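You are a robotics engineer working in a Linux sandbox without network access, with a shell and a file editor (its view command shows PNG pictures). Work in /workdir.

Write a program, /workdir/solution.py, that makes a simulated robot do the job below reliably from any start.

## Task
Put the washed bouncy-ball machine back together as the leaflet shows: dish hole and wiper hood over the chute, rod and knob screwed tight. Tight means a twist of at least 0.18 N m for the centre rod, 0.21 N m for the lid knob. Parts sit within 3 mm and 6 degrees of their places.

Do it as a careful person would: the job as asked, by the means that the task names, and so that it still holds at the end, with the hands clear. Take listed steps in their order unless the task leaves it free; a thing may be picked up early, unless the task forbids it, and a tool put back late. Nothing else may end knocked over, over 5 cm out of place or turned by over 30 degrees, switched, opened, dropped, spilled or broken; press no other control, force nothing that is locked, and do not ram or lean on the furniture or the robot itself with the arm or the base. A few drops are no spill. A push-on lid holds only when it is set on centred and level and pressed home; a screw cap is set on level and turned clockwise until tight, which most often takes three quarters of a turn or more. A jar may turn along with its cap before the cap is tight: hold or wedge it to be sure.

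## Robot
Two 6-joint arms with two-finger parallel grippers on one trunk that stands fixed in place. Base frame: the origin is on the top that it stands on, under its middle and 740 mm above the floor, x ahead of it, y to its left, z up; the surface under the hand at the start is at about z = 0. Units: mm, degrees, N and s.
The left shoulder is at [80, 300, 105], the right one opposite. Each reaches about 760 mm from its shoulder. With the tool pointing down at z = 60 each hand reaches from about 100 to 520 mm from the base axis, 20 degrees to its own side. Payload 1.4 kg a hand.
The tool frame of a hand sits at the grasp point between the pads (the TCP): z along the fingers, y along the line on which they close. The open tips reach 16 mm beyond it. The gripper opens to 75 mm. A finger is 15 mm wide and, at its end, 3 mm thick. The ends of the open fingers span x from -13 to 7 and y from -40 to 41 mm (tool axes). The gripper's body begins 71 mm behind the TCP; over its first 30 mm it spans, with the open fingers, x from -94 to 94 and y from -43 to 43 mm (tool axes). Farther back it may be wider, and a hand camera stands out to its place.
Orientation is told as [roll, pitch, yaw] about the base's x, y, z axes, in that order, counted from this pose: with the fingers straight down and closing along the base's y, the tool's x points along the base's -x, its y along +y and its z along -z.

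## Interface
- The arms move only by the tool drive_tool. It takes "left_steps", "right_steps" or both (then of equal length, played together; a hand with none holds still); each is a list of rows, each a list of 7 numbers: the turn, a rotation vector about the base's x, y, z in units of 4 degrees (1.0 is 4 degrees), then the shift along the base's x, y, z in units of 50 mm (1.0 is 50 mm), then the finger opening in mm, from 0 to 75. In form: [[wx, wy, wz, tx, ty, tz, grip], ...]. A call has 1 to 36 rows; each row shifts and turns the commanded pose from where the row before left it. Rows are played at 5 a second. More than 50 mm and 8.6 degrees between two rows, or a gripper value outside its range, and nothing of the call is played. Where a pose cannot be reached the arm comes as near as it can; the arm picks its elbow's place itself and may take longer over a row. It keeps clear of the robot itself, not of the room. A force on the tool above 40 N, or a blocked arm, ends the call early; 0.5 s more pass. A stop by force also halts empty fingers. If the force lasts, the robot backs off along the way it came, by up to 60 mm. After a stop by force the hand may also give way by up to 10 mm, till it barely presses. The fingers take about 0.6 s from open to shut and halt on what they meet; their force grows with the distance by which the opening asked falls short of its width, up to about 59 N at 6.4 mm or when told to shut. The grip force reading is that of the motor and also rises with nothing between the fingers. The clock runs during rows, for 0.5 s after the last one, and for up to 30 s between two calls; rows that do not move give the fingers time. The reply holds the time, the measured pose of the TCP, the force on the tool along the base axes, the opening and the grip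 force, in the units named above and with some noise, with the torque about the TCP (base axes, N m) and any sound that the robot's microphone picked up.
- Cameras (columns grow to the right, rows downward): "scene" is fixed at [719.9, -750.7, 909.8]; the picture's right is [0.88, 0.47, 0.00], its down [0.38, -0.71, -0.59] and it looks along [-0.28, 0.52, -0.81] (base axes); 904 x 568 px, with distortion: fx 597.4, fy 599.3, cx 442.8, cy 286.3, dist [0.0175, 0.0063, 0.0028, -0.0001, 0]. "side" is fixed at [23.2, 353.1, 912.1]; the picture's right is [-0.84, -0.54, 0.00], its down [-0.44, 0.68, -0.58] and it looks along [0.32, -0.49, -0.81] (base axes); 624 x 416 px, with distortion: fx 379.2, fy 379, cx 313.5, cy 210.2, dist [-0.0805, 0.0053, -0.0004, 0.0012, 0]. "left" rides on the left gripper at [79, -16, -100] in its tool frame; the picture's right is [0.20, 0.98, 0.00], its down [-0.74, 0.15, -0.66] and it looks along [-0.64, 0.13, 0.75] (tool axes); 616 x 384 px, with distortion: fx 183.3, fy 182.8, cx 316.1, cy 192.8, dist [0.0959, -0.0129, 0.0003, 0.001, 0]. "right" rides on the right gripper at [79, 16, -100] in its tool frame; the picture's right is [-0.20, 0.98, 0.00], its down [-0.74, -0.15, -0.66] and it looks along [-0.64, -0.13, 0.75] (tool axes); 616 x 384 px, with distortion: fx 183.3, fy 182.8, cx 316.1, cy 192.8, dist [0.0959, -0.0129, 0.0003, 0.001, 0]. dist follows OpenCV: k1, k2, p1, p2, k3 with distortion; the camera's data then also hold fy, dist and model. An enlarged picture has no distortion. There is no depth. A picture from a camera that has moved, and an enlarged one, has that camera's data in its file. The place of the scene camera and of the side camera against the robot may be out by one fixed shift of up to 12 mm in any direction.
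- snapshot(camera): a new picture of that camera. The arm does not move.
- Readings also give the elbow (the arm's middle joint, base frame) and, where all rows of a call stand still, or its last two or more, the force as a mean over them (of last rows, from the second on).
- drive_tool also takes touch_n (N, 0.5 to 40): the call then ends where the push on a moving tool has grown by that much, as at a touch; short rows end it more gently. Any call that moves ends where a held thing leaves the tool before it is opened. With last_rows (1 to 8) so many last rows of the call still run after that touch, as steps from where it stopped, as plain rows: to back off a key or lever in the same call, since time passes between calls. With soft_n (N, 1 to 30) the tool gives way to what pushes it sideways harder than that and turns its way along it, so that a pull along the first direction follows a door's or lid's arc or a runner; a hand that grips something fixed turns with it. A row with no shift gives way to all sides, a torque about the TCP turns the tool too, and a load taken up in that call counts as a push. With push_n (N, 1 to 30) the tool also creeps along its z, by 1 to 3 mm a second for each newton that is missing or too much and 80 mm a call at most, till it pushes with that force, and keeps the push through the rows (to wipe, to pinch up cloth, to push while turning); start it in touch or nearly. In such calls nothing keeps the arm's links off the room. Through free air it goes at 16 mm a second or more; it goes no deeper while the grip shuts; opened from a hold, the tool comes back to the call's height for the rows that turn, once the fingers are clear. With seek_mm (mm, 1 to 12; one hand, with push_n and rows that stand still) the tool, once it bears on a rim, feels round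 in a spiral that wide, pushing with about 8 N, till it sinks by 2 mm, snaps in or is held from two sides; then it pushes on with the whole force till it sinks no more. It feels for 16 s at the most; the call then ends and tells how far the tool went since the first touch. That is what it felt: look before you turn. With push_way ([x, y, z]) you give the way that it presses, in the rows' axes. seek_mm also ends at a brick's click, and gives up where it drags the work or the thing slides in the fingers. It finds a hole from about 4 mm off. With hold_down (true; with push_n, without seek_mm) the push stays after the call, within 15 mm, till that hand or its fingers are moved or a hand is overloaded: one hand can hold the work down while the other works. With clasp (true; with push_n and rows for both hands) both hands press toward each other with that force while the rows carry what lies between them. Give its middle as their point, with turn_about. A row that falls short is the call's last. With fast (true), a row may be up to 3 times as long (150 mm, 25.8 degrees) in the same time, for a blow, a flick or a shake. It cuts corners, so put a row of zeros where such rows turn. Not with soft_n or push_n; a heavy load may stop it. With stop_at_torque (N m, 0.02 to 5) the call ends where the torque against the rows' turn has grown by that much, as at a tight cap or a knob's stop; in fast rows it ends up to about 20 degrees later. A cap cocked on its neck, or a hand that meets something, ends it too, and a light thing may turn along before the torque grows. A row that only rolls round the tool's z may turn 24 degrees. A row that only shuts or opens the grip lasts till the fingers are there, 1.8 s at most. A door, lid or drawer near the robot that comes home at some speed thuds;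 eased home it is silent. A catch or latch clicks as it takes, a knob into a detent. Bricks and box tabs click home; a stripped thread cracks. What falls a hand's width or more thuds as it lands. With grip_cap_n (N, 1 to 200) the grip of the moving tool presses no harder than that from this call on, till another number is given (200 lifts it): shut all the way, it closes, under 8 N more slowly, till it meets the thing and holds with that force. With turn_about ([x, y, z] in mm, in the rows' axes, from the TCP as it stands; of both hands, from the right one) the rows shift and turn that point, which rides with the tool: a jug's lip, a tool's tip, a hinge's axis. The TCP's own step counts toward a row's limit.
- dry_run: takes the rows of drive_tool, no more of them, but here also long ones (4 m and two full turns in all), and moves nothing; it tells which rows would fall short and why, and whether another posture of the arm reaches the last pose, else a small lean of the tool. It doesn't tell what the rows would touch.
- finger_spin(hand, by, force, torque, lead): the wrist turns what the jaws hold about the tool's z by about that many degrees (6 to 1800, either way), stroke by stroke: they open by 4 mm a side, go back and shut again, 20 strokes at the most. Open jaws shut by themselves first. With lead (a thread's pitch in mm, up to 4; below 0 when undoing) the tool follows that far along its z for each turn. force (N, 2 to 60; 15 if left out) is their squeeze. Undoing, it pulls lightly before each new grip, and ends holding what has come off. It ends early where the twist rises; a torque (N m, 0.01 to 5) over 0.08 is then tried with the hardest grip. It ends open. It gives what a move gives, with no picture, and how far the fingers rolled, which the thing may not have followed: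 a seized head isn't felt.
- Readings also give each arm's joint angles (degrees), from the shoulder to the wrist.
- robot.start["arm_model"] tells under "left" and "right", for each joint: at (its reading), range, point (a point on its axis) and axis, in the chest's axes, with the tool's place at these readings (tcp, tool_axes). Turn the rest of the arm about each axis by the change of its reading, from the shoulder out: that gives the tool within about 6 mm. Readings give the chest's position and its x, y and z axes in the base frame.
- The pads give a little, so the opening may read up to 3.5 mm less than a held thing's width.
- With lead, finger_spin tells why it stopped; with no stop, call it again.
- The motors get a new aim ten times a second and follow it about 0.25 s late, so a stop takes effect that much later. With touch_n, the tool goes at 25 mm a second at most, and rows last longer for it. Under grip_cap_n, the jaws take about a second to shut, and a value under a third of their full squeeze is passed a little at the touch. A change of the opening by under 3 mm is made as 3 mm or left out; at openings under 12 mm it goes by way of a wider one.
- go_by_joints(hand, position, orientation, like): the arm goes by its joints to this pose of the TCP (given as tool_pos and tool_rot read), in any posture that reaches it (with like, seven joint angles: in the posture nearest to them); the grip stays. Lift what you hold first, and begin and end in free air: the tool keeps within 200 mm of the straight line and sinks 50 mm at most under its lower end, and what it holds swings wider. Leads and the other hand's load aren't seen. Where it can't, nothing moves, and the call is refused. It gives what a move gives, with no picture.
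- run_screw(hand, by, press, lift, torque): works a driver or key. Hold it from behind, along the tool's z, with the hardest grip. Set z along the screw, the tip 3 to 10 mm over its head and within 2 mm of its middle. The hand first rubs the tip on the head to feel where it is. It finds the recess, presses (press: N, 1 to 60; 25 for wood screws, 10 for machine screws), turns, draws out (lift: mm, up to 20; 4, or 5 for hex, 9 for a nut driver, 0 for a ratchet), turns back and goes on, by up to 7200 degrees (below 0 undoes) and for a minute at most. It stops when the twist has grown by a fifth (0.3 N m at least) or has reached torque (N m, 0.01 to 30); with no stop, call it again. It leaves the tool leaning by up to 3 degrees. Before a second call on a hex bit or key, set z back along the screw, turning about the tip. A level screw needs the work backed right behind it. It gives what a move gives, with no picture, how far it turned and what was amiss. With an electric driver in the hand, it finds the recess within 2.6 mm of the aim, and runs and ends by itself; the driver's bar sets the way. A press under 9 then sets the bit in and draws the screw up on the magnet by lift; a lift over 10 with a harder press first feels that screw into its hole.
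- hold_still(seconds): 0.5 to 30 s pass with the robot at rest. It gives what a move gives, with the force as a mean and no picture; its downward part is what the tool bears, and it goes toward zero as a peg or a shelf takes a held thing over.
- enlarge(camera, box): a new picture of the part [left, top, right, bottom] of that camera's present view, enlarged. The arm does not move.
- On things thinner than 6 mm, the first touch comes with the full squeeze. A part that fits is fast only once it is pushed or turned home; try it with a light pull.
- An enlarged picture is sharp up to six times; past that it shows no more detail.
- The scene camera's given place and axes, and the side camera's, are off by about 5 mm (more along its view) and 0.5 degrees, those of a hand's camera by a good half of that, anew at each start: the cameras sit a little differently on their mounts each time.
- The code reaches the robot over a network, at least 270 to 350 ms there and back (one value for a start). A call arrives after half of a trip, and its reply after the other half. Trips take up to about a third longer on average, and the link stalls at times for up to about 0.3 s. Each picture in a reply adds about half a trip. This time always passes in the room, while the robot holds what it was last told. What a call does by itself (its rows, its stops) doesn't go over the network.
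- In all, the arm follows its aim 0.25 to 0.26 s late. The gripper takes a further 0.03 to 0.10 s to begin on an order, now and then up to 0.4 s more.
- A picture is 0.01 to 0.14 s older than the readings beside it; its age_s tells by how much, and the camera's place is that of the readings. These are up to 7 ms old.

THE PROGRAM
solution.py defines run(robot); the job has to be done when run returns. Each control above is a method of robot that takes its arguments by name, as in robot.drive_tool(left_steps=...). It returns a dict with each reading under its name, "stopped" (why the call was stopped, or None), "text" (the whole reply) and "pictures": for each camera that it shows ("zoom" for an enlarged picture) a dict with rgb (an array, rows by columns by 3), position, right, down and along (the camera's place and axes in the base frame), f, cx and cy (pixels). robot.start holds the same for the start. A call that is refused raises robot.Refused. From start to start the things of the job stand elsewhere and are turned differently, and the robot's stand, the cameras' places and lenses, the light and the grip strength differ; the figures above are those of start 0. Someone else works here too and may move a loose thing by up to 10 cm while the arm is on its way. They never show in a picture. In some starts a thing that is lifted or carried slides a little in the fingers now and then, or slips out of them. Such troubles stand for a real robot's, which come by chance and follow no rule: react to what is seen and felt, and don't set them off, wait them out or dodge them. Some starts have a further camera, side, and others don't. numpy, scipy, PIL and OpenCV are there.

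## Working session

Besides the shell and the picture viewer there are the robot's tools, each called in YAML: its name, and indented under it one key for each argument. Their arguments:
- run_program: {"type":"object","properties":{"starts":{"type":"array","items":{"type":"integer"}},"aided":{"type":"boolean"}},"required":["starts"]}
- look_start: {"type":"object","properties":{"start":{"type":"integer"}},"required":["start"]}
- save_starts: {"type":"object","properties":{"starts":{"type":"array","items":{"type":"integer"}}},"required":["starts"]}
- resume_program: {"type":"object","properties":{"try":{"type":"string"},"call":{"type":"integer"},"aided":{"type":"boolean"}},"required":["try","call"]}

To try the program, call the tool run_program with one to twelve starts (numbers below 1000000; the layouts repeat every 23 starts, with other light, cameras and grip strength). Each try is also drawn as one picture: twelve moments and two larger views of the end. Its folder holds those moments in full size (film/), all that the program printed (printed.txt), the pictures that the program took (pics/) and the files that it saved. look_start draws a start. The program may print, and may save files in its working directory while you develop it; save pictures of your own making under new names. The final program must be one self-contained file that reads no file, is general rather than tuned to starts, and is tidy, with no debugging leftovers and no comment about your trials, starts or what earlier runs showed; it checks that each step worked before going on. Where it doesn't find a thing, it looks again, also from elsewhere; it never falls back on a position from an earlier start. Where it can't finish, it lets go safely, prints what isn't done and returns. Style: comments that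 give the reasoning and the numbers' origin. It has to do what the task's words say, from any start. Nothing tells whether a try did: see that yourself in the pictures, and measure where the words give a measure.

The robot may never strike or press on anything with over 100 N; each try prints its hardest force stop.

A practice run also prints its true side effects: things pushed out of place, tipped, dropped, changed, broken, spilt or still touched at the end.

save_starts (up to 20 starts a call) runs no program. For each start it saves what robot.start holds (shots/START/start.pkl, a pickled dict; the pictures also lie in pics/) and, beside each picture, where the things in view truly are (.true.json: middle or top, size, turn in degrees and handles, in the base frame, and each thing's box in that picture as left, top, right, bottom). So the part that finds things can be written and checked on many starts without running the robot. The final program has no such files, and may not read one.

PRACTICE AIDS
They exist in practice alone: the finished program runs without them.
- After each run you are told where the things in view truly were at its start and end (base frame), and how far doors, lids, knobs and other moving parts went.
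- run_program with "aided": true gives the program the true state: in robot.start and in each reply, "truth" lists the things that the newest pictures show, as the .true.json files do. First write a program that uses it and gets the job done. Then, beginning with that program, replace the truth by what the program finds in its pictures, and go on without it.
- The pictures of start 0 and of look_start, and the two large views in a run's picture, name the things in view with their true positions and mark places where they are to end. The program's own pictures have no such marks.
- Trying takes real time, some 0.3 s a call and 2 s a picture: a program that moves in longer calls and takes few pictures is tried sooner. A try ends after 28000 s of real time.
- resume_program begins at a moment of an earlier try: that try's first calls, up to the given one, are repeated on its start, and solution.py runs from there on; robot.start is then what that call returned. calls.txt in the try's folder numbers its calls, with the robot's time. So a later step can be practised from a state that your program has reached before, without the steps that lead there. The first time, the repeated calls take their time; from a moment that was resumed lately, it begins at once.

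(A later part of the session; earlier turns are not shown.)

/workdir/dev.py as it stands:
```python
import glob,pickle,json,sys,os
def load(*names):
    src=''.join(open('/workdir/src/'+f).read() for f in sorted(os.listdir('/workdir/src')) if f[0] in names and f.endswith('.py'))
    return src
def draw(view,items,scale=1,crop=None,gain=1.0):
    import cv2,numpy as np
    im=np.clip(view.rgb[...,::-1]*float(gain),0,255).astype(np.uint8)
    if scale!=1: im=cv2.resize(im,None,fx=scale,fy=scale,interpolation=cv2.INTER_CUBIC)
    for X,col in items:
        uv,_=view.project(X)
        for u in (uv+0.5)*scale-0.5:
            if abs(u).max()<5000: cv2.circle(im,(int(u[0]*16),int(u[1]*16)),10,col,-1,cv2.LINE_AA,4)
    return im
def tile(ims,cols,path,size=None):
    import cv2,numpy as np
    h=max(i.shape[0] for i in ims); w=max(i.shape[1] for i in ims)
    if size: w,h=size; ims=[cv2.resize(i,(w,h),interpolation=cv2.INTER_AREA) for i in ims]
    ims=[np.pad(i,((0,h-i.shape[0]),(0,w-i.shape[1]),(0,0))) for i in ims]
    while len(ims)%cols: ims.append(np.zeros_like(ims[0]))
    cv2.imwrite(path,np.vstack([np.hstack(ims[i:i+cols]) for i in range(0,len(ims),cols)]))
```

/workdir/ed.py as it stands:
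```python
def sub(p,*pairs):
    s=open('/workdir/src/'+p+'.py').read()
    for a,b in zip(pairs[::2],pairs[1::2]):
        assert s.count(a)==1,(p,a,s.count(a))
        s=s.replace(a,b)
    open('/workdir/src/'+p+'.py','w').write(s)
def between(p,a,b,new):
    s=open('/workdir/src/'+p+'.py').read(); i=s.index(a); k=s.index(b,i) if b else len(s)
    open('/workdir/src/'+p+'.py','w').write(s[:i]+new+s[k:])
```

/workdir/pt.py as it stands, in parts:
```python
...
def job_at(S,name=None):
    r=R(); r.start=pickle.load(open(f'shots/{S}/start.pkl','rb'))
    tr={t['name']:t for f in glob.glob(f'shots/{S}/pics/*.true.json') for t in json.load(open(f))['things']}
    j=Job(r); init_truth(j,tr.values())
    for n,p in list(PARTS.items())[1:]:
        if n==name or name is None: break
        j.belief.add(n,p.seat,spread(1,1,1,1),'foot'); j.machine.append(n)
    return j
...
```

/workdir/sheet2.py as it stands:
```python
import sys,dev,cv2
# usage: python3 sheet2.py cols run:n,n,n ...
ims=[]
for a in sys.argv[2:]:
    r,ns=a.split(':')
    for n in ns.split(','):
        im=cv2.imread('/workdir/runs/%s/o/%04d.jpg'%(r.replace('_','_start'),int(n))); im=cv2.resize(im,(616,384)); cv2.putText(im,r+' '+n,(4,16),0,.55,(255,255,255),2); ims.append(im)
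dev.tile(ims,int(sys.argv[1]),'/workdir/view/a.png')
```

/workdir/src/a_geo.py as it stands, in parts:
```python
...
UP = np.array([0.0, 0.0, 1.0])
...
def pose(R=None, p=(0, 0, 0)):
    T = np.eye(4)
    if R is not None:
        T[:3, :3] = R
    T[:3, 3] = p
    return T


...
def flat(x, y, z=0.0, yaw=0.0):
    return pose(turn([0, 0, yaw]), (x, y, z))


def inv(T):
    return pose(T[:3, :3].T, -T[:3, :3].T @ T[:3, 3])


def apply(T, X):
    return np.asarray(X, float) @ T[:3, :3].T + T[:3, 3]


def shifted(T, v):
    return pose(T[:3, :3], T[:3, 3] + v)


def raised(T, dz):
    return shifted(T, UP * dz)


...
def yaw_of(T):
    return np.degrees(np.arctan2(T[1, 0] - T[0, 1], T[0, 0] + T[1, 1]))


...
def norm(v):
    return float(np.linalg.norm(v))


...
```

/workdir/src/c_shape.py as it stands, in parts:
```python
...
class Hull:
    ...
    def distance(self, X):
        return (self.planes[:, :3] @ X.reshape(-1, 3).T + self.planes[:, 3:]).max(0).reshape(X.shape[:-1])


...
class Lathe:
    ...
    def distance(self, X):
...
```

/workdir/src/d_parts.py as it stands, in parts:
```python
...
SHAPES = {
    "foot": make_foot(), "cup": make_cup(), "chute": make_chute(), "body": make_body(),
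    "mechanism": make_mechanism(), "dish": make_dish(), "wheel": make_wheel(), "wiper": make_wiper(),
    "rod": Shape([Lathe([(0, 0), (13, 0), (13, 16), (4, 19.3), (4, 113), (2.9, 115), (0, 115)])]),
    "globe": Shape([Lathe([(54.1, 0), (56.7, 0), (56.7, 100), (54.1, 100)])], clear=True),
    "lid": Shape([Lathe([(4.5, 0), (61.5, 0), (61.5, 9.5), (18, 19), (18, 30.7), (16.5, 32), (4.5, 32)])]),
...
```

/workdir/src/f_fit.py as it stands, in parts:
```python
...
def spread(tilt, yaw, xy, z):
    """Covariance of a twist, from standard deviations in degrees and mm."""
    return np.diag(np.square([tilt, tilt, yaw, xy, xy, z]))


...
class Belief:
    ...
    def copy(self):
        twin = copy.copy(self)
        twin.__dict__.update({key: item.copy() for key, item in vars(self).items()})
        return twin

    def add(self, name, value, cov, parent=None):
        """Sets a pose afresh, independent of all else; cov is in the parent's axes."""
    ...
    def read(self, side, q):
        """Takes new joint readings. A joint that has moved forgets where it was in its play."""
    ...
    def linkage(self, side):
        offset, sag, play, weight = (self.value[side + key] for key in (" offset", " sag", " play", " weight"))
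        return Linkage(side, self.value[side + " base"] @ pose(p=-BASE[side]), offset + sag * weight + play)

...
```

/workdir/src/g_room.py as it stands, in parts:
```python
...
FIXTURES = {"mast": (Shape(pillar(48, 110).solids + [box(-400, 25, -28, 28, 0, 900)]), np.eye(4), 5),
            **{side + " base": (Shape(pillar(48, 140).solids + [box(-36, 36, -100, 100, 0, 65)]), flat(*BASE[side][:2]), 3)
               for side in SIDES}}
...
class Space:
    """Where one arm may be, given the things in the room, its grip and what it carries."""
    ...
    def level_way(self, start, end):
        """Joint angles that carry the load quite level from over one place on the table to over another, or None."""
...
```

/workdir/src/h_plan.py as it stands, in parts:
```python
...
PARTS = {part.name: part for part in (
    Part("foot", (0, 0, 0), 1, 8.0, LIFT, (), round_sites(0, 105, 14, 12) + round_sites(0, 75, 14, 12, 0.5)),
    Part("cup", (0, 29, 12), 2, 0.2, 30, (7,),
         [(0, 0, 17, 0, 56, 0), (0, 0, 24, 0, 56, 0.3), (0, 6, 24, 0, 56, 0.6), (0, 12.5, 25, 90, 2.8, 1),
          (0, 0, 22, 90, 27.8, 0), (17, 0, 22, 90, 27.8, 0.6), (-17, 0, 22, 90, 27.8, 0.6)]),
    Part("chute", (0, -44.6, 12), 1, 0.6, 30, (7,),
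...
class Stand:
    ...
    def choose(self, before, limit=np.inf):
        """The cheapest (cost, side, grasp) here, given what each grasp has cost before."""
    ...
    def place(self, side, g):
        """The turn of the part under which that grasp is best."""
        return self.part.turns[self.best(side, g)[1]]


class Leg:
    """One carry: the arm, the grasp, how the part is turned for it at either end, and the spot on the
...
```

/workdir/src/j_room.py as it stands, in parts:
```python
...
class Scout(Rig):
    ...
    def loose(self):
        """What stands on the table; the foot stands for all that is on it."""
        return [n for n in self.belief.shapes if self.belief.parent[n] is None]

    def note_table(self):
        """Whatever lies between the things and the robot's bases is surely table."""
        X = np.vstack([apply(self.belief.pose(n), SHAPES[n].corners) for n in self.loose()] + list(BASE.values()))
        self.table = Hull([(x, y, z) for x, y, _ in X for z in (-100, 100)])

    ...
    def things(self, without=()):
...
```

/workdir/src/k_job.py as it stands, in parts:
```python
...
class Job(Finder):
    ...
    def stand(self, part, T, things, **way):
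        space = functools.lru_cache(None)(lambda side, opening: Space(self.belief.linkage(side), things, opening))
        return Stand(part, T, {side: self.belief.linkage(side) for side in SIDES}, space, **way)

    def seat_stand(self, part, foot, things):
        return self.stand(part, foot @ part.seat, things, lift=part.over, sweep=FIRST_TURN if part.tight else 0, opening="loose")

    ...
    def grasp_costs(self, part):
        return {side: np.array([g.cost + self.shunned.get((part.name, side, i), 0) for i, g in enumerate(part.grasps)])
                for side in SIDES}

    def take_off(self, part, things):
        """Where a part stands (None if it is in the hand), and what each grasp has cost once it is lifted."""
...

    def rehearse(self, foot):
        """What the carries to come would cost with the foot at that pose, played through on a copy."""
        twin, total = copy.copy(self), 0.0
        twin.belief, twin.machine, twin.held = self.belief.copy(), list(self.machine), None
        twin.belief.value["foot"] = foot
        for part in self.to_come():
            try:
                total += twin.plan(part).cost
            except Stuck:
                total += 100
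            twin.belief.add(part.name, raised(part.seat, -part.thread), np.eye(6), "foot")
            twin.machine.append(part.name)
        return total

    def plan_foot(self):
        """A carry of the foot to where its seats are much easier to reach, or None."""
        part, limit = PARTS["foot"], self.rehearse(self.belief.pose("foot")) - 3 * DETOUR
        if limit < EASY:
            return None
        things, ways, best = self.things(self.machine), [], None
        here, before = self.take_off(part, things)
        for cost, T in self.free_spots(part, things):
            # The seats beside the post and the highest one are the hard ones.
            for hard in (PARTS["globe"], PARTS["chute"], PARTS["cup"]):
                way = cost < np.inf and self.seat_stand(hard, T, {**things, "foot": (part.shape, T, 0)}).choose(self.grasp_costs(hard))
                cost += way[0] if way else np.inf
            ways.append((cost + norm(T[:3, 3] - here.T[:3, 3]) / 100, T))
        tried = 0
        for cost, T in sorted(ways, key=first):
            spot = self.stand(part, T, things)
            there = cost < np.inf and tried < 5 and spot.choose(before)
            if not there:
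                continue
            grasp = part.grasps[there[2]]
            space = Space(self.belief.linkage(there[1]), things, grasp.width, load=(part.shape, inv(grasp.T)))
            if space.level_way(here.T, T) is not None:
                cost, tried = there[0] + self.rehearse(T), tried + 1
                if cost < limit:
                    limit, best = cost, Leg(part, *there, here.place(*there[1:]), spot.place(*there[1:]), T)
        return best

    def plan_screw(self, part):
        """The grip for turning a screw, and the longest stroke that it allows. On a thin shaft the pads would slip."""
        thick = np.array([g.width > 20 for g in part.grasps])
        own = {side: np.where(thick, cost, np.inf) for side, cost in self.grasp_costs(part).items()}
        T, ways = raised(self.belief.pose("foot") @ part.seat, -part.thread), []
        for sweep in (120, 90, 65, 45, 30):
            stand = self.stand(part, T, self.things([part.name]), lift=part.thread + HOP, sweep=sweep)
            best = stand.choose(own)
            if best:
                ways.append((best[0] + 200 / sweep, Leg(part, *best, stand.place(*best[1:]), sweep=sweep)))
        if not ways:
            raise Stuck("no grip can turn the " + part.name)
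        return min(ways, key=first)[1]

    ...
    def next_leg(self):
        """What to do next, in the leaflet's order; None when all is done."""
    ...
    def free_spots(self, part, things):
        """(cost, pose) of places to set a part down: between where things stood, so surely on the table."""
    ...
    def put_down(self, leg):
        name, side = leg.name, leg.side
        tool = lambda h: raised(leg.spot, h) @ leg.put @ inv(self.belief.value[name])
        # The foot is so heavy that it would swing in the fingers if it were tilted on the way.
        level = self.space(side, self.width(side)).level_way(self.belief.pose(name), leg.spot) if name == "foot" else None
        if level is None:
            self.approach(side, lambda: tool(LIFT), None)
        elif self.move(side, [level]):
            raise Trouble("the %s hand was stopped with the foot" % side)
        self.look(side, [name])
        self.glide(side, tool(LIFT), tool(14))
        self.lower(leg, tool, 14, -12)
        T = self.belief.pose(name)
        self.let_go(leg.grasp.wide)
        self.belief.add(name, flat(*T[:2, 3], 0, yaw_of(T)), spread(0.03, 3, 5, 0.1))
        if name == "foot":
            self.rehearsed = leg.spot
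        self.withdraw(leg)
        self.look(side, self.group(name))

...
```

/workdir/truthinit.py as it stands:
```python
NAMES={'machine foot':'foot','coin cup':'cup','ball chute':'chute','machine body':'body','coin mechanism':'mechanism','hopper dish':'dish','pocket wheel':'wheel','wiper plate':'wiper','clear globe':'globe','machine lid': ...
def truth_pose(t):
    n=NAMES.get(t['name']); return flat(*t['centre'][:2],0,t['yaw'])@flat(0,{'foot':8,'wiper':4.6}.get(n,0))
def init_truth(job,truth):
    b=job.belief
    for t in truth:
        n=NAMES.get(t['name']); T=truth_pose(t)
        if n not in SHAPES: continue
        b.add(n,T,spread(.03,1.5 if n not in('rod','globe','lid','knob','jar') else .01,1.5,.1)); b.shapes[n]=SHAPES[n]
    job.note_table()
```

```bash
cd /workdir; cat > /tmp/t.py <<'EOF'
exec(open('ed.py').read())
between('k_job','        things, ways, best = self.things(self.machine), [], None','    def plan_screw','''        things, ways, best = self.things(self.machine), [], None
        here, before = self.take_off(part, self.things(["foot"]))
        for cost, T in self.free_spots(part, things):
            spot = self.stand(part, T, things)
            there = spot.choose(before)
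            if there:
                cost += there[0] + norm(T[:3, 3] - here.T[:3, 3]) / 100
                # The seats beside the post and the highest one are the hard ones.
                for hard in (PARTS["globe"], PARTS["chute"], PARTS["mechanism"]):
                    way = self.seat_stand(hard, T, {**things, "foot": (part.shape, T, 0)}).choose(self.grasp_costs(hard))
                    cost += way[0] if way else 30
                ways.append((cost, Leg(part, *there, here.place(*there[1:]), spot.place(*there[1:]), T)))
        level = lambda leg: Space(self.belief.linkage(leg.side), things, leg.grasp.width,
                                  load=(part.shape, inv(leg.grasp.T))).level_way(here.T, leg.spot) is not None
        for leg in itertools.islice(filter(level, (leg for _, leg in sorted(ways, key=first))), 6):
            cost = leg.cost + self.rehearse(leg.spot, limit - leg.cost)
            if cost < limit:
                limit, best = cost, leg
        return best

''')
sub('k_job','''        if name == "foot":
            self.rehearsed = leg.spot
''','','''    def rehearse(self, foot):
        """What the carries to come would cost with the foot at that pose, played through on a copy."""''','''    def rehearse(self, foot, limit=np.inf):
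        """What the carries to come would cost with the foot at that pose, played through on a copy up to a limit."""''',
'''            twin.belief.add(part.name, raised(part.seat, -part.thread), np.eye(6), "foot")
''','''            if total > limit:
                break
            twin.belief.add(part.name, raised(part.seat, -part.thread), np.eye(6), "foot")
''')
EOF
python3 - < /tmp/t.py
cat > mc.py <<'EOF'
# planner-only Monte Carlo: env S (layouts), N (trials each), W ('foot' | 'part' | 'none'), SEED, MIRROR
exec(open('pt.py').read())
def outline(j,n,T): 
    X=apply(T,SHAPES[n].corners)[:,:2]; X=X[ConvexHull(X).vertices]
    return np.vstack([X+t*(np.roll(X,1,0)-X) for t in np.arange(0,1,.1)])
def clear(j,n,T):
    X=np.c_[outline(j,n,T),np.full(len(outline(j,n,T)),5.)]
    for m,(sh,P,pad) in {**FIXTURES,**j.things([n])}.items():
        if m=='wall': continue
        h=Hull(apply(P,sh.corners)*[1,1,100]-100*UP)
        if h.distance(X).min()<(-3 if m in FIXTURES else 5): return False
        if Hull(apply(T,SHAPES[n].corners)*[1,1,100]-100*UP).distance(P[None,:3,3])[0]<0: return False
    return X[:,0].min()>10
def setup(S,k,W):
    j=job_at(S); rng=np.random.default_rng([S,k,int(os.environ.get('SEED',0))])
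    if k%2 and os.environ.get('MIRROR'):
        for n in j.loose():
            T=j.belief.value[n]; j.belief.value[n]=flat(T[0,3],-T[1,3],0,-yaw_of(T)+(180 if n in('leaflet',) else rng.uniform(-25,25)+180))
        j.note_table()
    n='foot' if W=='foot' else rng.choice(list(PARTS)[1:]); T0=j.belief.pose(n)
    for _ in range(200*(W!='none')):
        a,r=rng.uniform(0,6.283),rng.uniform(50,100); T=shifted(T0,[r*np.cos(a),r*np.sin(a),0])
        if clear(j,n,T): j.belief.value[n]=T; break
    return j,n
def simulate(j):
    line='';tot=0
    for i in range(45):
        try: leg=j.next_leg()
        except Trouble as e: return line+' STUCK %s'%e,tot
        if leg is None: return line,tot
        n,p=leg.name,leg.part
        if leg.sweep: line+='[%d]'%leg.sweep; j.tight.append(n); continue
        line+=('' if line.endswith('>') else ' %s:'%n[:2])+'%s%d'%(leg.side[0],leg.grasp.lean)+('/%.0f'%leg.cost if leg.cost>8 else ''); tot+=leg.cost
        if leg.spot is not None:
            j.belief.value[n]=leg.spot; line+='>'
            if n=='foot': line+='%s'%np.r_[leg.spot[:2,3],yaw_of(leg.spot)].round().astype(int)
        else: j.belief.add(n,raised(p.seat,-p.thread),spread(1,1,1,1),'foot'); j.machine.append(n)
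    return line+' LOOP',tot
if os.environ.get('S'):
  for S in eval(os.environ['S']):
    for k in eval(os.environ.get('N','range(1)')):
        j,n=setup(S,k,os.environ.get('W','foot')); t=time.process_time(); T=j.belief.pose(n)
        line,tot=simulate(j)
        print('%2d.%d'%(S,k),n[:4],np.r_[T[:2,3],yaw_of(T)].round().astype(int),line,'=%.0f'%tot,'%.0fs'%(time.process_time()-t),flush=True)
EOF
(S='range(0,23,2)' W=none python3 - < mc.py > /tmp/mc0.txt 2>&1 &  S='range(1,23,2)' W=none python3 - < mc.py > /tmp/mc1.txt 2>&1; wait); sort -n /tmp/mc0.txt /tmp/mc1.txt
```

```text
 0.0 lid [ 516 -527  -61]  fo:r28>[ 300 -156    0] cu:r10>l44 ch:r36 bo:r44 me:r20 di:r28 wh:r28 wi:r28 ro:r44[90] gl:r52 li:r44 kn:r44[90] =22 39s
 1.0 whee [230 140  91]  fo:r20>[240 -48  30] cu:l-10 ch:r44 bo:l36 me:r60 di:l28 wh:l28 wi:r28 ro:r36[90] gl:r52 li:r44 kn:r44[90] =20 30s
 2.0 lid [ 247 -363  -98]  cu:l36/9>l-30 ch:l44 bo:l44 me:l20 di:l10>l28 wh:r28 wi:r0>r36 ro:r36[120] gl:r52 li:r44 kn:r44[90] =43 39s
 3.0 glob [ 435 -406  -87]  cu:r44 ch:l10/11>l20 bo:l60 me:l-10>l44 di:l28 wh:l28 wi:r0>l28 ro:l44[120] gl:r68 li:l44 kn:l44[90] =51 43s
 4.0 rod [ 450 -469 -107]  cu:r-10 ch:r-10 bo:l20>r36 me:r20 di:r28 wh:r28 wi:r28 ro:r36[90] gl:r52 li:r44 kn:r44[90] =24 3s
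 5.0 rod [ 482 -415  -52]  cu:r-10 ch:l36 bo:l60 me:r28 di:r28 wh:r28 wi:r36 ro:r36[120] gl:r52 li:r44 kn:r44[120] =18 2s
 6.0 dish [ 234  300 -179]  cu:l0 ch:l36 bo:l10>l44 me:r28 di:l28 wh:r0>r36 wi:l44 ro:r36[120] gl:r60 li:r52 kn:l44[90] =34 7s
 7.0 knob [481  72 104]  fo:l20>[348 228 -60] cu:l-10 ch:l36 bo:l36>l52 me:l0>l28 di:l36 wh:l28 wi:l36 ro:l36[90] gl:l52 li:l44 kn:l44[90] =30 23s
 8.0 rod [ 427 -387 -106]  cu:r-20 ch:l44>r-10 bo:l10>l52 me:l20>r28 di:l44 wh:r28 wi:r36 ro:r36[90] gl:r52 li:r44 kn:r44[90] =38 8s
 9.0 dish [469 432 -47]  cu:l-20 ch:r36 bo:l44 me:r36 di:l36 wh:l28 wi:r0>l28 ro:r36[120] gl:l52 li:l52 kn:r52[120] =25 4s
10.0 glob [ 380 -345  -97]  cu:r0 ch:r36 bo:l60 me:r10>l28 di:l36 wh:r0>r28 wi:r36 ro:r36[120] gl:r52 li:r44 kn:r44[90] =32 8s
11.0 chut [336  70  14]  cu:r-10 ch:r36 bo:l20>r36 me:r28 di:r28 wh:r28 wi:r36/10>l44 ro:r36[90] gl:r52 li:r44 kn:r44[90] =32 5s
12.0 wipe [ 421 -239  137]  fo:r20>[312 -96 180] cu:r44 ch:r0 bo:l60 me:l10>r28 di:l44 wh:r28 wi:r36 ro:r36[120] gl:r52 li:r44 kn:r44[120] =25 41s
13.0 lid [ 154 -105   65]  fo:l28>[252 444 180] cu:l-20 ch:l0>l-10 bo:l44 me:l28 di:l0>l36 wh:l28 wi:l36 ro:l36[90] gl:l52 li:l52 kn:l44[65] =32 29s
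14.0 chut [516   6 -41]  fo:l20>[336  60  30] cu:l-10 ch:r36 bo:l36 me:l10>r28 di:l28 wh:l28 wi:l36 ro:r36[120] gl:r60 li:l52 kn:l44[90] =24 23s
15.0 knob [511  62  25]  cu:r-10 ch:r0 bo:l20>r52 me:r20 di:r28 wh:r36 wi:r36 ro:r36[90] gl:r60 li:r44 kn:r44[90] =32 5s
16.0 whee [ 234 -283  -94]  cu:l-20 ch:r44/12>l20 bo:l44 me:l36 di:l28 wh:r0>r28 wi:r28 ro:r36[120] gl:r52 li:r44 kn:r44[90] =38 6s
17.0 glob [ 432 -462   13]  cu:r52 ch:r-30>l36 bo:l20>r36 me:l0>l28 di:l28 wh:l28 wi:r44 ro:r36[120] gl:r52 li:r44 kn:l44[90] =35 6s
18.0 lid [ 232 -381   -5]  cu:r-10 ch:r-10>r44 bo:r44>r36 me:l44 di:r44 wh:r28 wi:r28 ro:r36[90] gl:r52 li:r44 kn:r44[65] =35 4s
19.0 wipe [ 392 -269   77]  fo:r20>[ 324 -132    0] cu:r28/8>l44 ch:r36 bo:l60 me:r20 di:l36 wh:r28 wi:r28 ro:r36[120] gl:r52 li:r44 kn:r44[90] =26 29s
20.0 lid [  84 -489   14]  cu:l44 ch:r20 bo:l44 me:l36 di:r28 wh:r10>r28 wi:r28 ro:r36[120] gl:r52 li:r44 kn:r52[90] =28 5s
21.0 mech [477  90  90]  cu:r0 ch:r28 bo:l20>r44 me:l28>r20 di:r28 wh:r28 wi:r28 ro:r36[90] gl:r52 li:r44 kn:r44[90] =37 32s
22.0 glob [332 -63  75]  cu:l-10 ch:l36 bo:l44 me:l28>r44 di:l28 wh:l28 wi:r20>l28 ro:l36[90] gl:l52 li:l44 kn:l44[90] =37 7s
```

```bash
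cd /workdir; (S='range(0,23,2)' N='range(2)' W=foot python3 - < mc.py > /tmp/mc0.txt 2>&1 &  S='range(1,23,2)' N='range(2)' W=foot python3 - < mc.py > /tmp/mc1.txt 2>&1 &) ; grep -n "TROUBLE" runs/023_start{69,71,72,73,74,76,78,83,85,87}/log.txt | cut -c1-220
```

```text
runs/023_start71/log.txt:141:!! TROUBLE in pick: Trouble('the left hand was stopped: out of reach')
runs/023_start71/log.txt:160:!! TROUBLE in pick: Trouble('the left hand was stopped: out of reach')
runs/023_start71/log.txt:496:!! TROUBLE in pick: Trouble('lost sight of the wheel')
runs/023_start71/log.txt:529:!! TROUBLE in pick: Trouble('missed the wheel')
runs/023_start71/log.txt:683:!! TROUBLE in insert: Trouble("the wheel doesn't go in")
runs/023_start73/log.txt:244:!! TROUBLE in pick: Trouble('lost sight of the mechanism')
runs/023_start73/log.txt:342:!! TROUBLE in approach: Moved('dish')
runs/023_start74/log.txt:286:!! TROUBLE in approach: Moved('dish')
runs/023_start76/log.txt:777:!! TROUBLE in approach: Trouble('the left arm was stopped on its way: stopped in row 21 (left hand): the held thing left the tool; the commanded pose is now the measured one')
runs/023_start78/log.txt:44:!! TROUBLE in approach: Moved('cup')
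runs/023_start85/log.txt:66:!! TROUBLE in insert: Trouble('lost sight of the machine')
runs/023_start85/log.txt:210:!! TROUBLE in insert: Trouble("the chute doesn't go in")
```

```bash
cd /workdir; sed -n 118,175p runs/023_start71/log.txt | cut -c1-260
```

```text
 see #130 left 0.3s cup 0.79/205; foot 0.69/199 TRUE [-0.1  0.1  0.1] yaw 0 tilt 0 (#130) BELIEF [ 0.2 -0.2  0.1 -0.1 -0.2  0.1]
<< insert [ 0.05  0.17 -0.14 -0.18 -0.19  0.07]
   cup TRUE [-0.1  0.1  0.1] yaw 0 tilt 0 (#130)
>> release #130 cup
  #131 t331 driv l n4  [296.1, -15.5, 51.5] F [-0.4, -0.4, 1.5] M [0.04, 0.08, 0.0] w 55.2  
  #132 t332 driv l n3  [295.7, -15.5, 50.3] F [-0.5, 0.4, 0.0] M [0.03, 0.0, 0.02] w 63.0  
  #133 t335 driv l n10  [295.6, -14.6, 84.0] F [0.2, -0.7, -1.5] M [0.0, -0.05, 0.02] w 63.0  
  #134 t338 driv l n8  [296.5, -13.7, 202.4] F [0.7, -1.8, 0.0] M [0.0, -0.03, 0.03] w 63.0  
 see #135 left 0.1s foot 0.67/476 err[ 1.4 -4.   0.2] yaw0.5 tilt0.1/0.0; cup 0.95/212 
   cup TRUE [-0.1  0.1  0.1] yaw 0 tilt 0 (#135)
== state 0135 at call 135
>> next_leg #135
<< next_leg <<run_path>.Leg object at 0x7fb528df74d0>
== LEG #135 chute left g 51 lean 52 low 21 w 38 cost 5.9 seat 2s
>> pick #135 chute
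>> approach #135 left  chute
  #136 t349 driv l n33  [80.7, 119.3, 204.3] F [-2.1, -1.0, 2.1] M [0.02, -0.07, 0.05] w 56.1  
 see #137 left 0.1s chut 0.80/415 err[ 0.9 -6.  -0.6] yaw0.3 tilt0.1/0.0 
 see #138 left 0.3s  
  #139 t356 driv l n22  [85.2, 39.8, 83.3] F [2.1, -1.9, 3.0] M [-0.04, -0.04, -0.08] w 56.1  
 see #140 left 0.2s chut 0.87/324 err[ 1.  -5.8 -0.5] yaw0.3 tilt0.1/0.0 
  #141 t359 driv l n12  [86.0, 37.4, 55.8] F [-0.7, 0.5, 2.2] M [0.08, 0.02, 0.03] w 56.1  
     TEXT left hand out of reach, approached as far as the arm can: row 8 (row 8: the arm would meet the robot's body; short by 4.0 mm and 0.0 degrees)
!! TROUBLE in pick: Trouble('the left hand was stopped: out of reach')
>> recover #141 chute
  #142 t362 driv l n10  [86.9, 39.4, 90.7] F [1.1, -0.9, -0.8] M [-0.02, 0.0, 0.01] w 56.1  
  #143 t367 driv l n16  [83.3, 82.0, 209.5] F [0.5, 0.2, -1.1] M [-0.06, 0.03, 0.0] w 56.1  
 see #144 scene 0.0s chut 0.83/434 err[ 1.  -6.  -0.5] yaw0.4 tilt0.1/0.0 
 see #145 left 0.4s foot 0.68/485 err[ 1.9 -4.8  0.2] yaw0.6 tilt0.1/0.0; cup 0.86/278 
== state 0145 at call 145
>> next_leg #145
<< next_leg <<run_path>.Leg object at 0x7fb528935270>
== LEG #145 chute left g 51 lean 52 low 21 w 38 cost 7.3 seat 2s
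>> pick #145 chute
>> approach #145 left  chute
  #146 t373 driv l n10  [77.1, 118.2, 199.8] F [-0.7, 0.8, -1.7] M [0.01, 0.01, 0.04] w 56.1  
 see #147 left 0.1s chut 0.84/415 err[ 1.  -5.8 -0.5] yaw0.4 tilt0.1/0.0 
 see #148 left 0.2s  
  #149 t379 driv l n17  [87.5, 39.0, 85.3] F [0.3, 0.2, 0.0] M [0.01, -0.02, 0.05] w 56.1  
 see #150 left 0.1s chut 0.88/333 err[ 0.9 -5.7 -0.5] yaw0.4 tilt0.1/0.0 
  #151 t382 driv l n12  [86.3, 37.7, 61.5] F [0.1, -0.2, 1.3] M [0.1, 0.02, 0.01] w 56.1  
     TEXT left hand out of reach, approached as far as the arm can: row 7 (row 7: the arm would meet the robot's body; short by 5.0 mm and 0.0 degrees)
!! TROUBLE in pick: Trouble('the left hand was stopped: out of reach')
>> recover #151 chute
  #152 t385 driv l n10  [86.4, 40.9, 96.3] F [-0.7, -0.4, -1.6] M [-0.05, -0.04, -0.01] w 56.1  
  #153 t389 driv l n14  [81.7, 81.0, 198.4] F [1.6, 0.5, -1.8] M [-0.03, 0.0, -0.02] w 56.1  
 see #154 scene 0.0s chut 0.83/434 err[ 1.  -5.7 -0.5] yaw0.4 tilt0.1/0.0 
 see #155 left 0.1s foot 0.70/523 err[ 2.  -5.1  0.2] yaw0.6 tilt0.2/0.0; cup 0.87/278 
== state 0155 at call 155
>> next_leg #155
<< next_leg <<run_path>.Leg object at 0x7fb525256a30>
== LEG #155 chute left g 95 lean 36 low 6 w 64 cost 8.6 [492. 162. -60.] 2s
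>> pick #155 chute
>> approach #155 left  chute
  #156 t399 driv l n29  [97.5, 34.9, 206.3] F [-1.8, 1.2, -1.7] M [-0.01, 0.01, -0.01] w 75.0  
 see #157 left 0.1s chut 0.91/151 err[ 1.1 -5.6 -0.5] yaw0.4 tilt0.1/0.0 
 see #158 left 0.1s  
  #159 t403 driv l n9  [96.4, 32.7, 69.4] F [0.4, -0.4, 0.7] M [-0.05, 0.04, 0.01] w 75.0  
```

```bash
cd /workdir; sed -n 470,690p runs/023_start71/log.txt | grep -v "driv" | cut -c1-230
```

```text
>> sway #397 dish   
 see #399 left 1.1s dish 0.75/368; foot 0.74/92; chut 0.87/91; body 0.97/61; mech 0.63/160 TRUE [ 0.4 -0.   0. ] yaw 0 tilt 0 (#399) BELIEF [ 1.   0.4 -0.2  0.2  0.  -0.2]
<< insert [-0.15 -0.02  0.18  0.44 -0.96 -0.2 ]
   dish TRUE [ 0.4 -0.   0. ] yaw 0 tilt 0 (#399)
>> release #399 dish
 see #404 left 0.4s foot 0.76/117 err[ 2.1 -1.9  0.4] yaw0.4 tilt0.1/0.0; chut 0.81/126; body 0.98/69; mech 0.69/141; dish 0.77/514 
   dish TRUE [ 0.4 -0.   0. ] yaw 0 tilt 0 (#404)
== state 0404 at call 404
>> next_leg #404
<< next_leg <<run_path>.Leg object at 0x7fb525314c30>
== LEG #404 wheel left g 147 lean 36 low 14 w 28 cost 1.0 seat 0s
>> pick #404 wheel
>> approach #404 left  wheel
 see #406 left 0.2s whee 0.88/615 err[ 3.3 -5.   0.2] yaw0.7 tilt0.1/0.0 
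 see #407 left 0.3s  
 see #409 left 0.2s whee!! 0.12/560 err[ 53.3 -61.    0.2] yaw-4.3 tilt0.1/0.0 
!! TROUBLE in pick: Trouble('lost sight of the wheel')
>> recover #409 wheel
 see #412 left 0.4s whee!! 0.11/616 err[ 53.3 -61.    0.2] yaw-4.3 tilt0.1/0.0 
>> fell_in #412 left wheel
<< fell_in False
>> find #412 left wheel
 see #413 left 1.2s lid 0.80/536 err[ 4.6 -3.7 -0.2] yaw5.1 tilt0.1/0.0; wipe 0.79/245; foot 0.63/215; chut 0.70/181; body 0.94/179; mech 0.69/271; dish 0.67/272; rod 0.69/46; glob 0.65/389; leaf 0.38/49 
>> spot #412-413 left 1s missing ['whee'] | found 
 see #414 scene 1.4s lid 0.86/610 err[ 4.5 -3.7 -0.3] yaw5.0 tilt0.1/0.0; rod 0.83/255; wipe 0.86/451; knob 0.81/176; foot 0.64/236; body 0.84/249; dish 0.75/540; glob 0.69/989; leaf!! 0.38/750 
>> spot #413-415 scene 3s missing [] | found whee err[ 2.4 -4.4 -0.1] yaw-0.1 tilt0.0/0.0
 see #416 left 0.2s foot 0.68/209 err[ 3.  -2.2  0.5] yaw0.6 tilt0.4/0.0; chut 0.78/181; body 0.92/175; mech 0.71/263; dish 0.74/255 
== state 0416 at call 416
>> next_leg #416
<< next_leg <<run_path>.Leg object at 0x7fb52761da90>
== LEG #416 wheel right g 190 lean 44 low 14 w 28 cost 1.3 seat 0s
>> pick #418 wheel
>> approach #418 right  wheel
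 see #421 right 0.2s whee 0.82/612 err[ 2.8 -4.8 -0.1] yaw0.0 tilt0.0/0.0 
 see #422 right 0.3s  
 see #424 right 0.2s whee 0.82/597 err[ 2.9 -4.9 -0. ] yaw-0.0 tilt0.0/0.0 
 see #426 right 0.2s whee 0.91/495 err[ 2.9 -4.9 -0. ] yaw0.1 tilt0.0/0.0 
 see #428 right 0.2s whee 0.92/477 err[ 2.9 -4.9  0. ] yaw0.1 tilt0.1/0.0 
!! TROUBLE in pick: Trouble('missed the wheel')
>> recover #430 wheel
 see #433 right 0.1s whee 0.76/340 err[ 1.9 -4.8  0. ] yaw0.1 tilt0.1/0.0 
 see #434 right 0.2s foot 0.71/199 err[ 2.9 -2.9 -0.2] yaw0.6 tilt0.1/0.0; chut 0.79/211; body 0.86/375; mech 0.79/290; dish 0.70/214 
== state 0434 at call 434
>> next_leg #434
<< next_leg <<run_path>.Leg object at 0x7fb5253c2850>
== LEG #434 wheel right g 163 lean 52 low 14 w 28 cost 1.6 seat 0s
>> pick #434 wheel
>> approach #434 right  wheel
 see #436 right 0.1s whee 0.84/596 err[ 2.6 -4.7  0.3] yaw0.0 tilt0.1/0.0 
 see #437 right 0.2s  
 see #439 right 0.2s whee 0.84/572 err[ 2.6 -4.6  0.3] yaw0.1 tilt0.1/0.0 
 see #441 right 0.1s whee 0.84/576 err[ 2.6 -4.6  0.3] yaw0.1 tilt0.1/0.0 
 see #443 right 0.2s whee 0.86/451 err[ 2.6 -4.6  0.3] yaw0.1 tilt0.2/0.0 
 see #446 right 0.9s whee 0.58/388 err[ 3.3 -4.4  3.1] yaw-5.1 tilt9.4/12.0 
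>> insert #446 wheel
>> approach #446 right  foot
 see #450 right 1.2s foot 0.81/178; chut 0.70/196; body 0.93/235; mech 0.61/161; dish 0.68/359 TRUE [ 65.3 -60.5  89.1] yaw 12 tilt 34 (#450) BELIEF [ 68.8 -64.2  94.   -0.4 -19.7 -22.3]
 see #451 right 0.4s  
 see #453 right 1.6s whee 0.74/163; foot 0.63/64; dish 0.79/315 TRUE [ 1.6  2.9 69.1] yaw 6 tilt 5 (#453) BELIEF [ 6.3 -0.3 68.8 -0.6 -1.1 -5.4]
 see #456 right 0.6s whee 0.80/164; foot 0.66/56; dish 0.70/283 TRUE [-3.5  1.2 52.1] yaw 7 tilt 0 (#456) BELIEF [-0.  -1.  51.9 -0.6  0.1 -0.2]
 see #458 right 0.6s whee 0.81/162; foot 0.66/56; dish 0.72/285 TRUE [-3.5  1.2 55.1] yaw 8 tilt 1 (#458) BELIEF [ 0.2 -1.4 54.4 -2.3 -0.3 -0.1]
 see #460 right 0.6s whee 0.80/164; foot 0.60/58; dish 0.71/281 TRUE [-3.4  3.2 56.1] yaw 10 tilt 1 (#460) BELIEF [-0.   0.4 55.4 -1.6  0.3  0.3]
 see #462 right 0.4s whee 0.80/164; foot 0.63/54; dish 0.71/279 TRUE [-3.5  2.2 54.1] yaw 11 tilt 1 (#462) BELIEF [-0.1 -0.4 53.3  0.  -0.  -0.1]
>> sway #468 wheel   
 see #472 right 0.7s whee 0.82/100; foot 0.00/0; dish 0.78/122 TRUE [-0.5  1.  22.1] yaw 12 tilt 1 (#472) BELIEF [ 2.1 -1.9 22.  -2.2 -0.6  0.1]
>> sway #474 wheel   
>> sway #479 wheel   
 see #481 right 0.3s whee? 0.00/0; foot 0.00/0; body 0.90/73; dish 0.71/96 TRUE [-0.6  0.   1.1] yaw 15 tilt 0 (#481) BELIEF [ 2.3 -1.7  0.1  0.7 -0.1  0.1]
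 see #483 right 0.5s whee 0.88/301; foot 0.61/57; dish 0.72/288 TRUE [-2.5  2.1 58.1] yaw 15 tilt 0 (#483) BELIEF [ 2.2  0.5 57.6  0.8 -0.4 -0.3]
 see #485 right 0.6s whee 0.88/302; foot 0.66/48; dish 0.73/267 TRUE [-3.6  0.2 51.1] yaw 14 tilt 0 (#485) BELIEF [ 1.3 -1.2 50.7  0.8 -0.2 -0.1]
 see #487 right 0.6s whee 0.86/301; foot 0.58/50; dish 0.69/272 TRUE [-4.5  2.2 54.1] yaw 14 tilt 1 (#487) BELIEF [-0.5  0.6 53.6  0.3 -0.1  0.2]
>> sway #490 wheel   
>> sway #493 wheel   
>> sway #497 wheel   
 see #499 right 0.3s whee? 0.99/21; foot 0.00/0; dish 0.79/117 TRUE [-0.6  0.  14.1] yaw 13 tilt 1 (#499) BELIEF [ 3.8 -2.5 13.2 -1.9 -0.4 -1.5]
>> sway #503 wheel   
 see #505 right 0.2s whee? 0.00/0; foot 0.00/0; body 0.92/74; dish 0.75/97 TRUE [-0.6  0.   1.1] yaw 15 tilt 0 (#505) BELIEF [ 3.3 -1.4 -0.  -0.   0.3 -0.2]
 see #507 right 0.5s whee 0.82/302; foot 0.59/56; dish 0.72/289 TRUE [-4.5  1.2 58.1] yaw 14 tilt 0 (#507) BELIEF [ 0.6 -0.2 57.5  0.5 -0.3 -0. ]
 see #509 right 0.9s whee 0.80/300; foot 0.55/49; dish 0.72/269 TRUE [-4.5  1.2 53.1] yaw 14 tilt 0 (#509) BELIEF [-0.5 -1.4 52.8 -4.6  0.1 -0.1]
 see #511 right 0.9s whee 0.81/300; foot 0.63/48; dish 0.72/265 TRUE [-5.6  0.3 53.1] yaw 18 tilt 0 (#511) BELIEF [-1.4 -1.6 52.8  0.4  0.1  0.3]
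 see #513 right 0.8s whee 0.80/302; foot 0.61/49; dish 0.72/268 TRUE [-4.6  0.3 53.1] yaw 18 tilt 0 (#513) BELIEF [-0.5 -1.9 53.4  0.2 -0.1 -0. ]
 see #515 right 0.8s whee 0.80/301; foot 0.60/49; dish 0.71/268 TRUE [-3.4  3.2 53.1] yaw 18 tilt 0 (#515) BELIEF [ 0.3  0.5 53.1 -0.2  0.1 -0. ]
>> sway #521 wheel   
 see #525 right 0.7s whee 0.87/146; foot 0.00/0; dish 0.79/121 TRUE [-1.5  1.1 23.1] yaw 18 tilt 1 (#525) BELIEF [ 1.9 -1.5 22.1 -1.6 -0.8 -0.5]
>> sway #527 wheel   
>> sway #532 wheel   
 see #534 right 0.4s whee? 0.00/0; foot 0.00/0; body 0.95/66; dish 0.77/70 TRUE [-1.5  1.1  1.1] yaw 20 tilt 1 (#534) BELIEF [ 2.7 -1.4  0.2  0.1 -0.4 -0.1]
 see #536 right 1.2s whee 0.61/301; foot 0.63/49; dish 0.73/274 TRUE [-2.5  2.1 57.1] yaw 20 tilt 1 (#536) BELIEF [ 1.5 -0.3 56.5  0.4 -0.3  0.2]
 see #538 right 0.8s whee 0.59/300; foot 0.60/47; dish 0.70/260 TRUE [-3.4  3.2 52.1] yaw 20 tilt 0 (#538) BELIEF [ 0.8  1.  51.7 -0.5  0.2  0.1]
 see #540 right 0.9s whee 0.61/300; foot 0.63/48; dish 0.73/263 TRUE [-2.5  2.1 54.1] yaw 20 tilt 0 (#540) BELIEF [ 1.2 -0.1 53.3 -0.6 -0.1 -0.1]
 see #542 right 0.8s whee 0.61/300; foot 0.60/48; dish 0.72/261 TRUE [-3.5  2.2 54.1] yaw 20 tilt 1 (#542) BELIEF [ 0.1 -0.1 53.4  0.  -0.1  0. ]
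>> sway #548 wheel   
>> sway #551 wheel   
 see #553 right 0.3s whee? 0.82/16; foot 0.00/0; dish 0.79/115 TRUE [ 0.4 -0.  13.1] yaw 20 tilt 2 (#553) BELIEF [ 3.2 -2.1 12.2 -0.8 -0.7 -1.7]
>> sway #557 wheel   
 see #559 right 0.3s whee? 0.00/0; foot 0.00/0; body 0.96/65; dish 0.75/70 TRUE [-0.5  1.   1.1] yaw 21 tilt 1 (#559) BELIEF [ 2.8 -1.2  0.3  0.1  0.3 -0.2]
 see #561 right 1.8s whee 0.71/301; foot 0.62/50; dish 0.74/278 TRUE [-3.6  0.2 57.1] yaw 21 tilt 1 (#561) BELIEF [-4.9 -0.2 57.4  2.2 -1.  -0.7]
!! TROUBLE in insert: Trouble("the wheel doesn't go in")
>> recover #561 wheel
 see #564 right 1.0s whee 0.66/299 err[ 2.9 -7.  -0.9] yaw-32.0 tilt1.6/1.0 
 see #565 scene 0.4s foot 0.64/174; body 0.96/249; dish 0.79/362 TRUE [-4.7 -1.7 87.1] yaw 22 tilt 1 (#565) BELIEF [ -1.1  -2.1  86.5 -10.7  -1.3  -0.6]
== state 0565 at call 565
>> next_leg #565
```

```bash
cd /workdir; grep -n "#42[5-9] \|#43[01] \|#44[0-9] " runs/023_start71/log.txt | cut -c1-200; python3 sheet2.py 3 023_71:428,443,446,453,456,481; sed -n 690,760p runs/023_start71/log.txt | grep -v driv | cut -c1-200 | head -30
```

```text
523:  #425 t979 driv r n11  [0.6, -81.9, 36.8] F [0.0, -0.4, 1.8] M [0.01, 0.01, 0.01] w 45.9  
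524: see #426 right 0.2s whee 0.91/495 err[ 2.9 -4.9 -0. ] yaw0.1 tilt0.0/0.0 
525:  #427 t983 driv r n10  [0.3, -83.9, 34.9] F [1.1, 0.3, 0.5] M [0.0, -0.02, 0.03] w 45.9  
526: see #428 right 0.2s whee 0.92/477 err[ 2.9 -4.9  0. ] yaw0.1 tilt0.1/0.0 
527:  #429 t985 driv r n3  [0.9, -84.0, 34.6] F [-0.4, -0.6, 0.5] M [-0.07, 0.01, 0.02] w 35.7  
528:  #430 t987 driv r n3  [0.8, -84.1, 34.6] F [-1.0, -1.0, 1.3] M [-0.01, -0.02, 0.01] w 45.6  
530:>> recover #430 wheel
531:  #431 t990 driv r n10  [3.1, -86.1, 70.9] F [-0.8, 0.4, -1.0] M [0.03, -0.04, -0.04] w 45.6  
546:  #440 t1006 driv r n11  [2.8, -84.8, 75.2] F [-1.6, -0.9, 0.4] M [-0.04, -0.01, -0.03] w 45.6  
547: see #441 right 0.1s whee 0.84/576 err[ 2.6 -4.6  0.3] yaw0.1 tilt0.1/0.0 
548:  #442 t1010 driv r n12  [-0.1, -83.6, 34.6] F [1.2, -1.2, 1.6] M [-0.05, -0.04, 0.01] w 45.6  
549: see #443 right 0.2s whee 0.86/451 err[ 2.6 -4.6  0.3] yaw0.1 tilt0.2/0.0 
550:  #444 t1013 driv r n3  [-0.5, -83.4, 34.9] F [0.0, 0.5, 1.7] M [-0.15, -0.05, 0.01] w 26.1  
551:  #445 t1016 driv r n12  [6.6, -93.6, 60.3] F [-1.0, 1.3, -6.4] M [-0.04, 0.04, -0.09] w 25.2  
552: see #446 right 0.9s whee 0.58/388 err[ 3.3 -4.4  3.1] yaw-5.1 tilt9.4/12.0 
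553:>> insert #446 wheel
554:>> approach #446 right  foot
555:  #447 t1020 driv r n7  [14.0, -126.2, 129.6] F [1.0, 0.2, -1.6] M [0.02, 0.01, 0.01] w 25.2  
556:  #448 t1028 driv r n36  [132.6, -71.4, 283.0] F [-2.2, -0.3, -4.3] M [-0.02, -0.01, -0.1] w 25.2  
557:  #449 t1032 driv r n12  [226.8, -85.2, 236.9] F [-1.9, 0.1, -1.4] M [-0.02, -0.06, -0.03] w 25.2  
>> next_leg #565
<< next_leg <<run_path>.Leg object at 0x7fb5253c3570>
== LEG #565 wheel right g 163 lean 52 low 14 w 28 cost 3.6 seat 0s
>> insert #565 wheel
>> approach #565 right  foot
 see #567 right 0.9s foot 0.70/67; body 0.99/33; mech 0.70/80; dish 0.73/412 TRUE [ 55.6 -56.   70.1] yaw 33 tilt 10 (#567) BELIEF [ 61.3 -57.4  70.7   0.2  -6.8  -7.3]
 see #568 right 0.2s  
 see #570 right 0.9s whee 0.65/301; foot 0.59/59; dish 0.75/274 TRUE [-1.5  2.1 73.1] yaw 32 tilt 0 (#570) BELIEF [ 2.3  1.7 73.  -0.5  0.1 -0.2]
 see #573 right 0.7s whee 0.56/300; foot 0.65/45; dish 0.71/263 TRUE [-4.6 -0.7 53.1] yaw 33 tilt 0 (#573) BELIEF [-0.9 -0.7 53.1  0.5  0.   0.3]
 see #575 right 0.9s whee 0.73/300; foot 0.67/45; dish 0.72/267 TRUE [-4.6  0.3 55.1] yaw 32 tilt 0 (#575) BELIEF [-5.3 -0.6 55.   0.9 -0.  -0.5]
 see #577 right 0.8s whee 0.59/301; foot 0.67/41; dish 0.66/246 TRUE [ 0.5  1.  50.1] yaw 32 tilt 1 (#577) BELIEF [-0.4  0.3 50.8  0.  -0.1 -0.1]
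 see #586 right 0.3s whee 0.64/58; foot 0.00/0; dish 0.77/121 TRUE [ 0.5  1.  21.1] yaw 32 tilt 1 (#586) BELIEF [-0.2  0.3 20.8 -0.5  0.2  0.1]
>> sway #592 wheel   
 see #594 right 0.3s whee? 0.00/0; foot 0.00/0; body 1.00/64; dish 0.86/69 TRUE [0.5 1.  1.1] yaw 32 tilt 0 (#594) BELIEF [-0.3  0.3  1.  -0.2  0.   0.1]
<< insert [ 0.07 -0.03 -0.19  0.27  0.31  0.95]
   wheel TRUE [0.5 1.  1.1] yaw 32 tilt 0 (#594)
>> release #594 wheel
 see #599 right 0.6s foot 0.79/47 err[ 2.8 -3.5 -0.1] yaw0.7 tilt0.0/0.0; dish 0.70/327; whee 0.68/350 
   wheel TRUE [0.5 1.  0.1] yaw 32 tilt 0 (#599)
== state 0599 at call 599
>> next_leg #599
<< next_leg <<run_path>.Leg object at 0x7fb5252f74d0>
== LEG #599 wiper right g 2 lean 0 low 11 w 26 cost 6.5 [ 396. -222.    0.] 2s
>> pick #599 wiper
>> approach #599 right  wiper
 see #601 right 0.2s wipe 0.86/386 err[ 5.  -3.7 -0.5] yaw-0.1 tilt0.1/0.0 
 see #602 right 0.4s  
 see #604 right 0.2s wipe 0.87/434 err[ 5.  -3.8 -0.5] yaw-0.1 tilt0.0/0.0 
 see #606 right 0.2s wipe 0.87/445 err[ 4.9 -3.8 -0.5] yaw-0.1 tilt0.0/0.0 
 see #608 right 0.0s wipe 0.89/445 err[ 4.9 -3.8 -0.5] yaw-0.1 tilt0.0/0.0 
```

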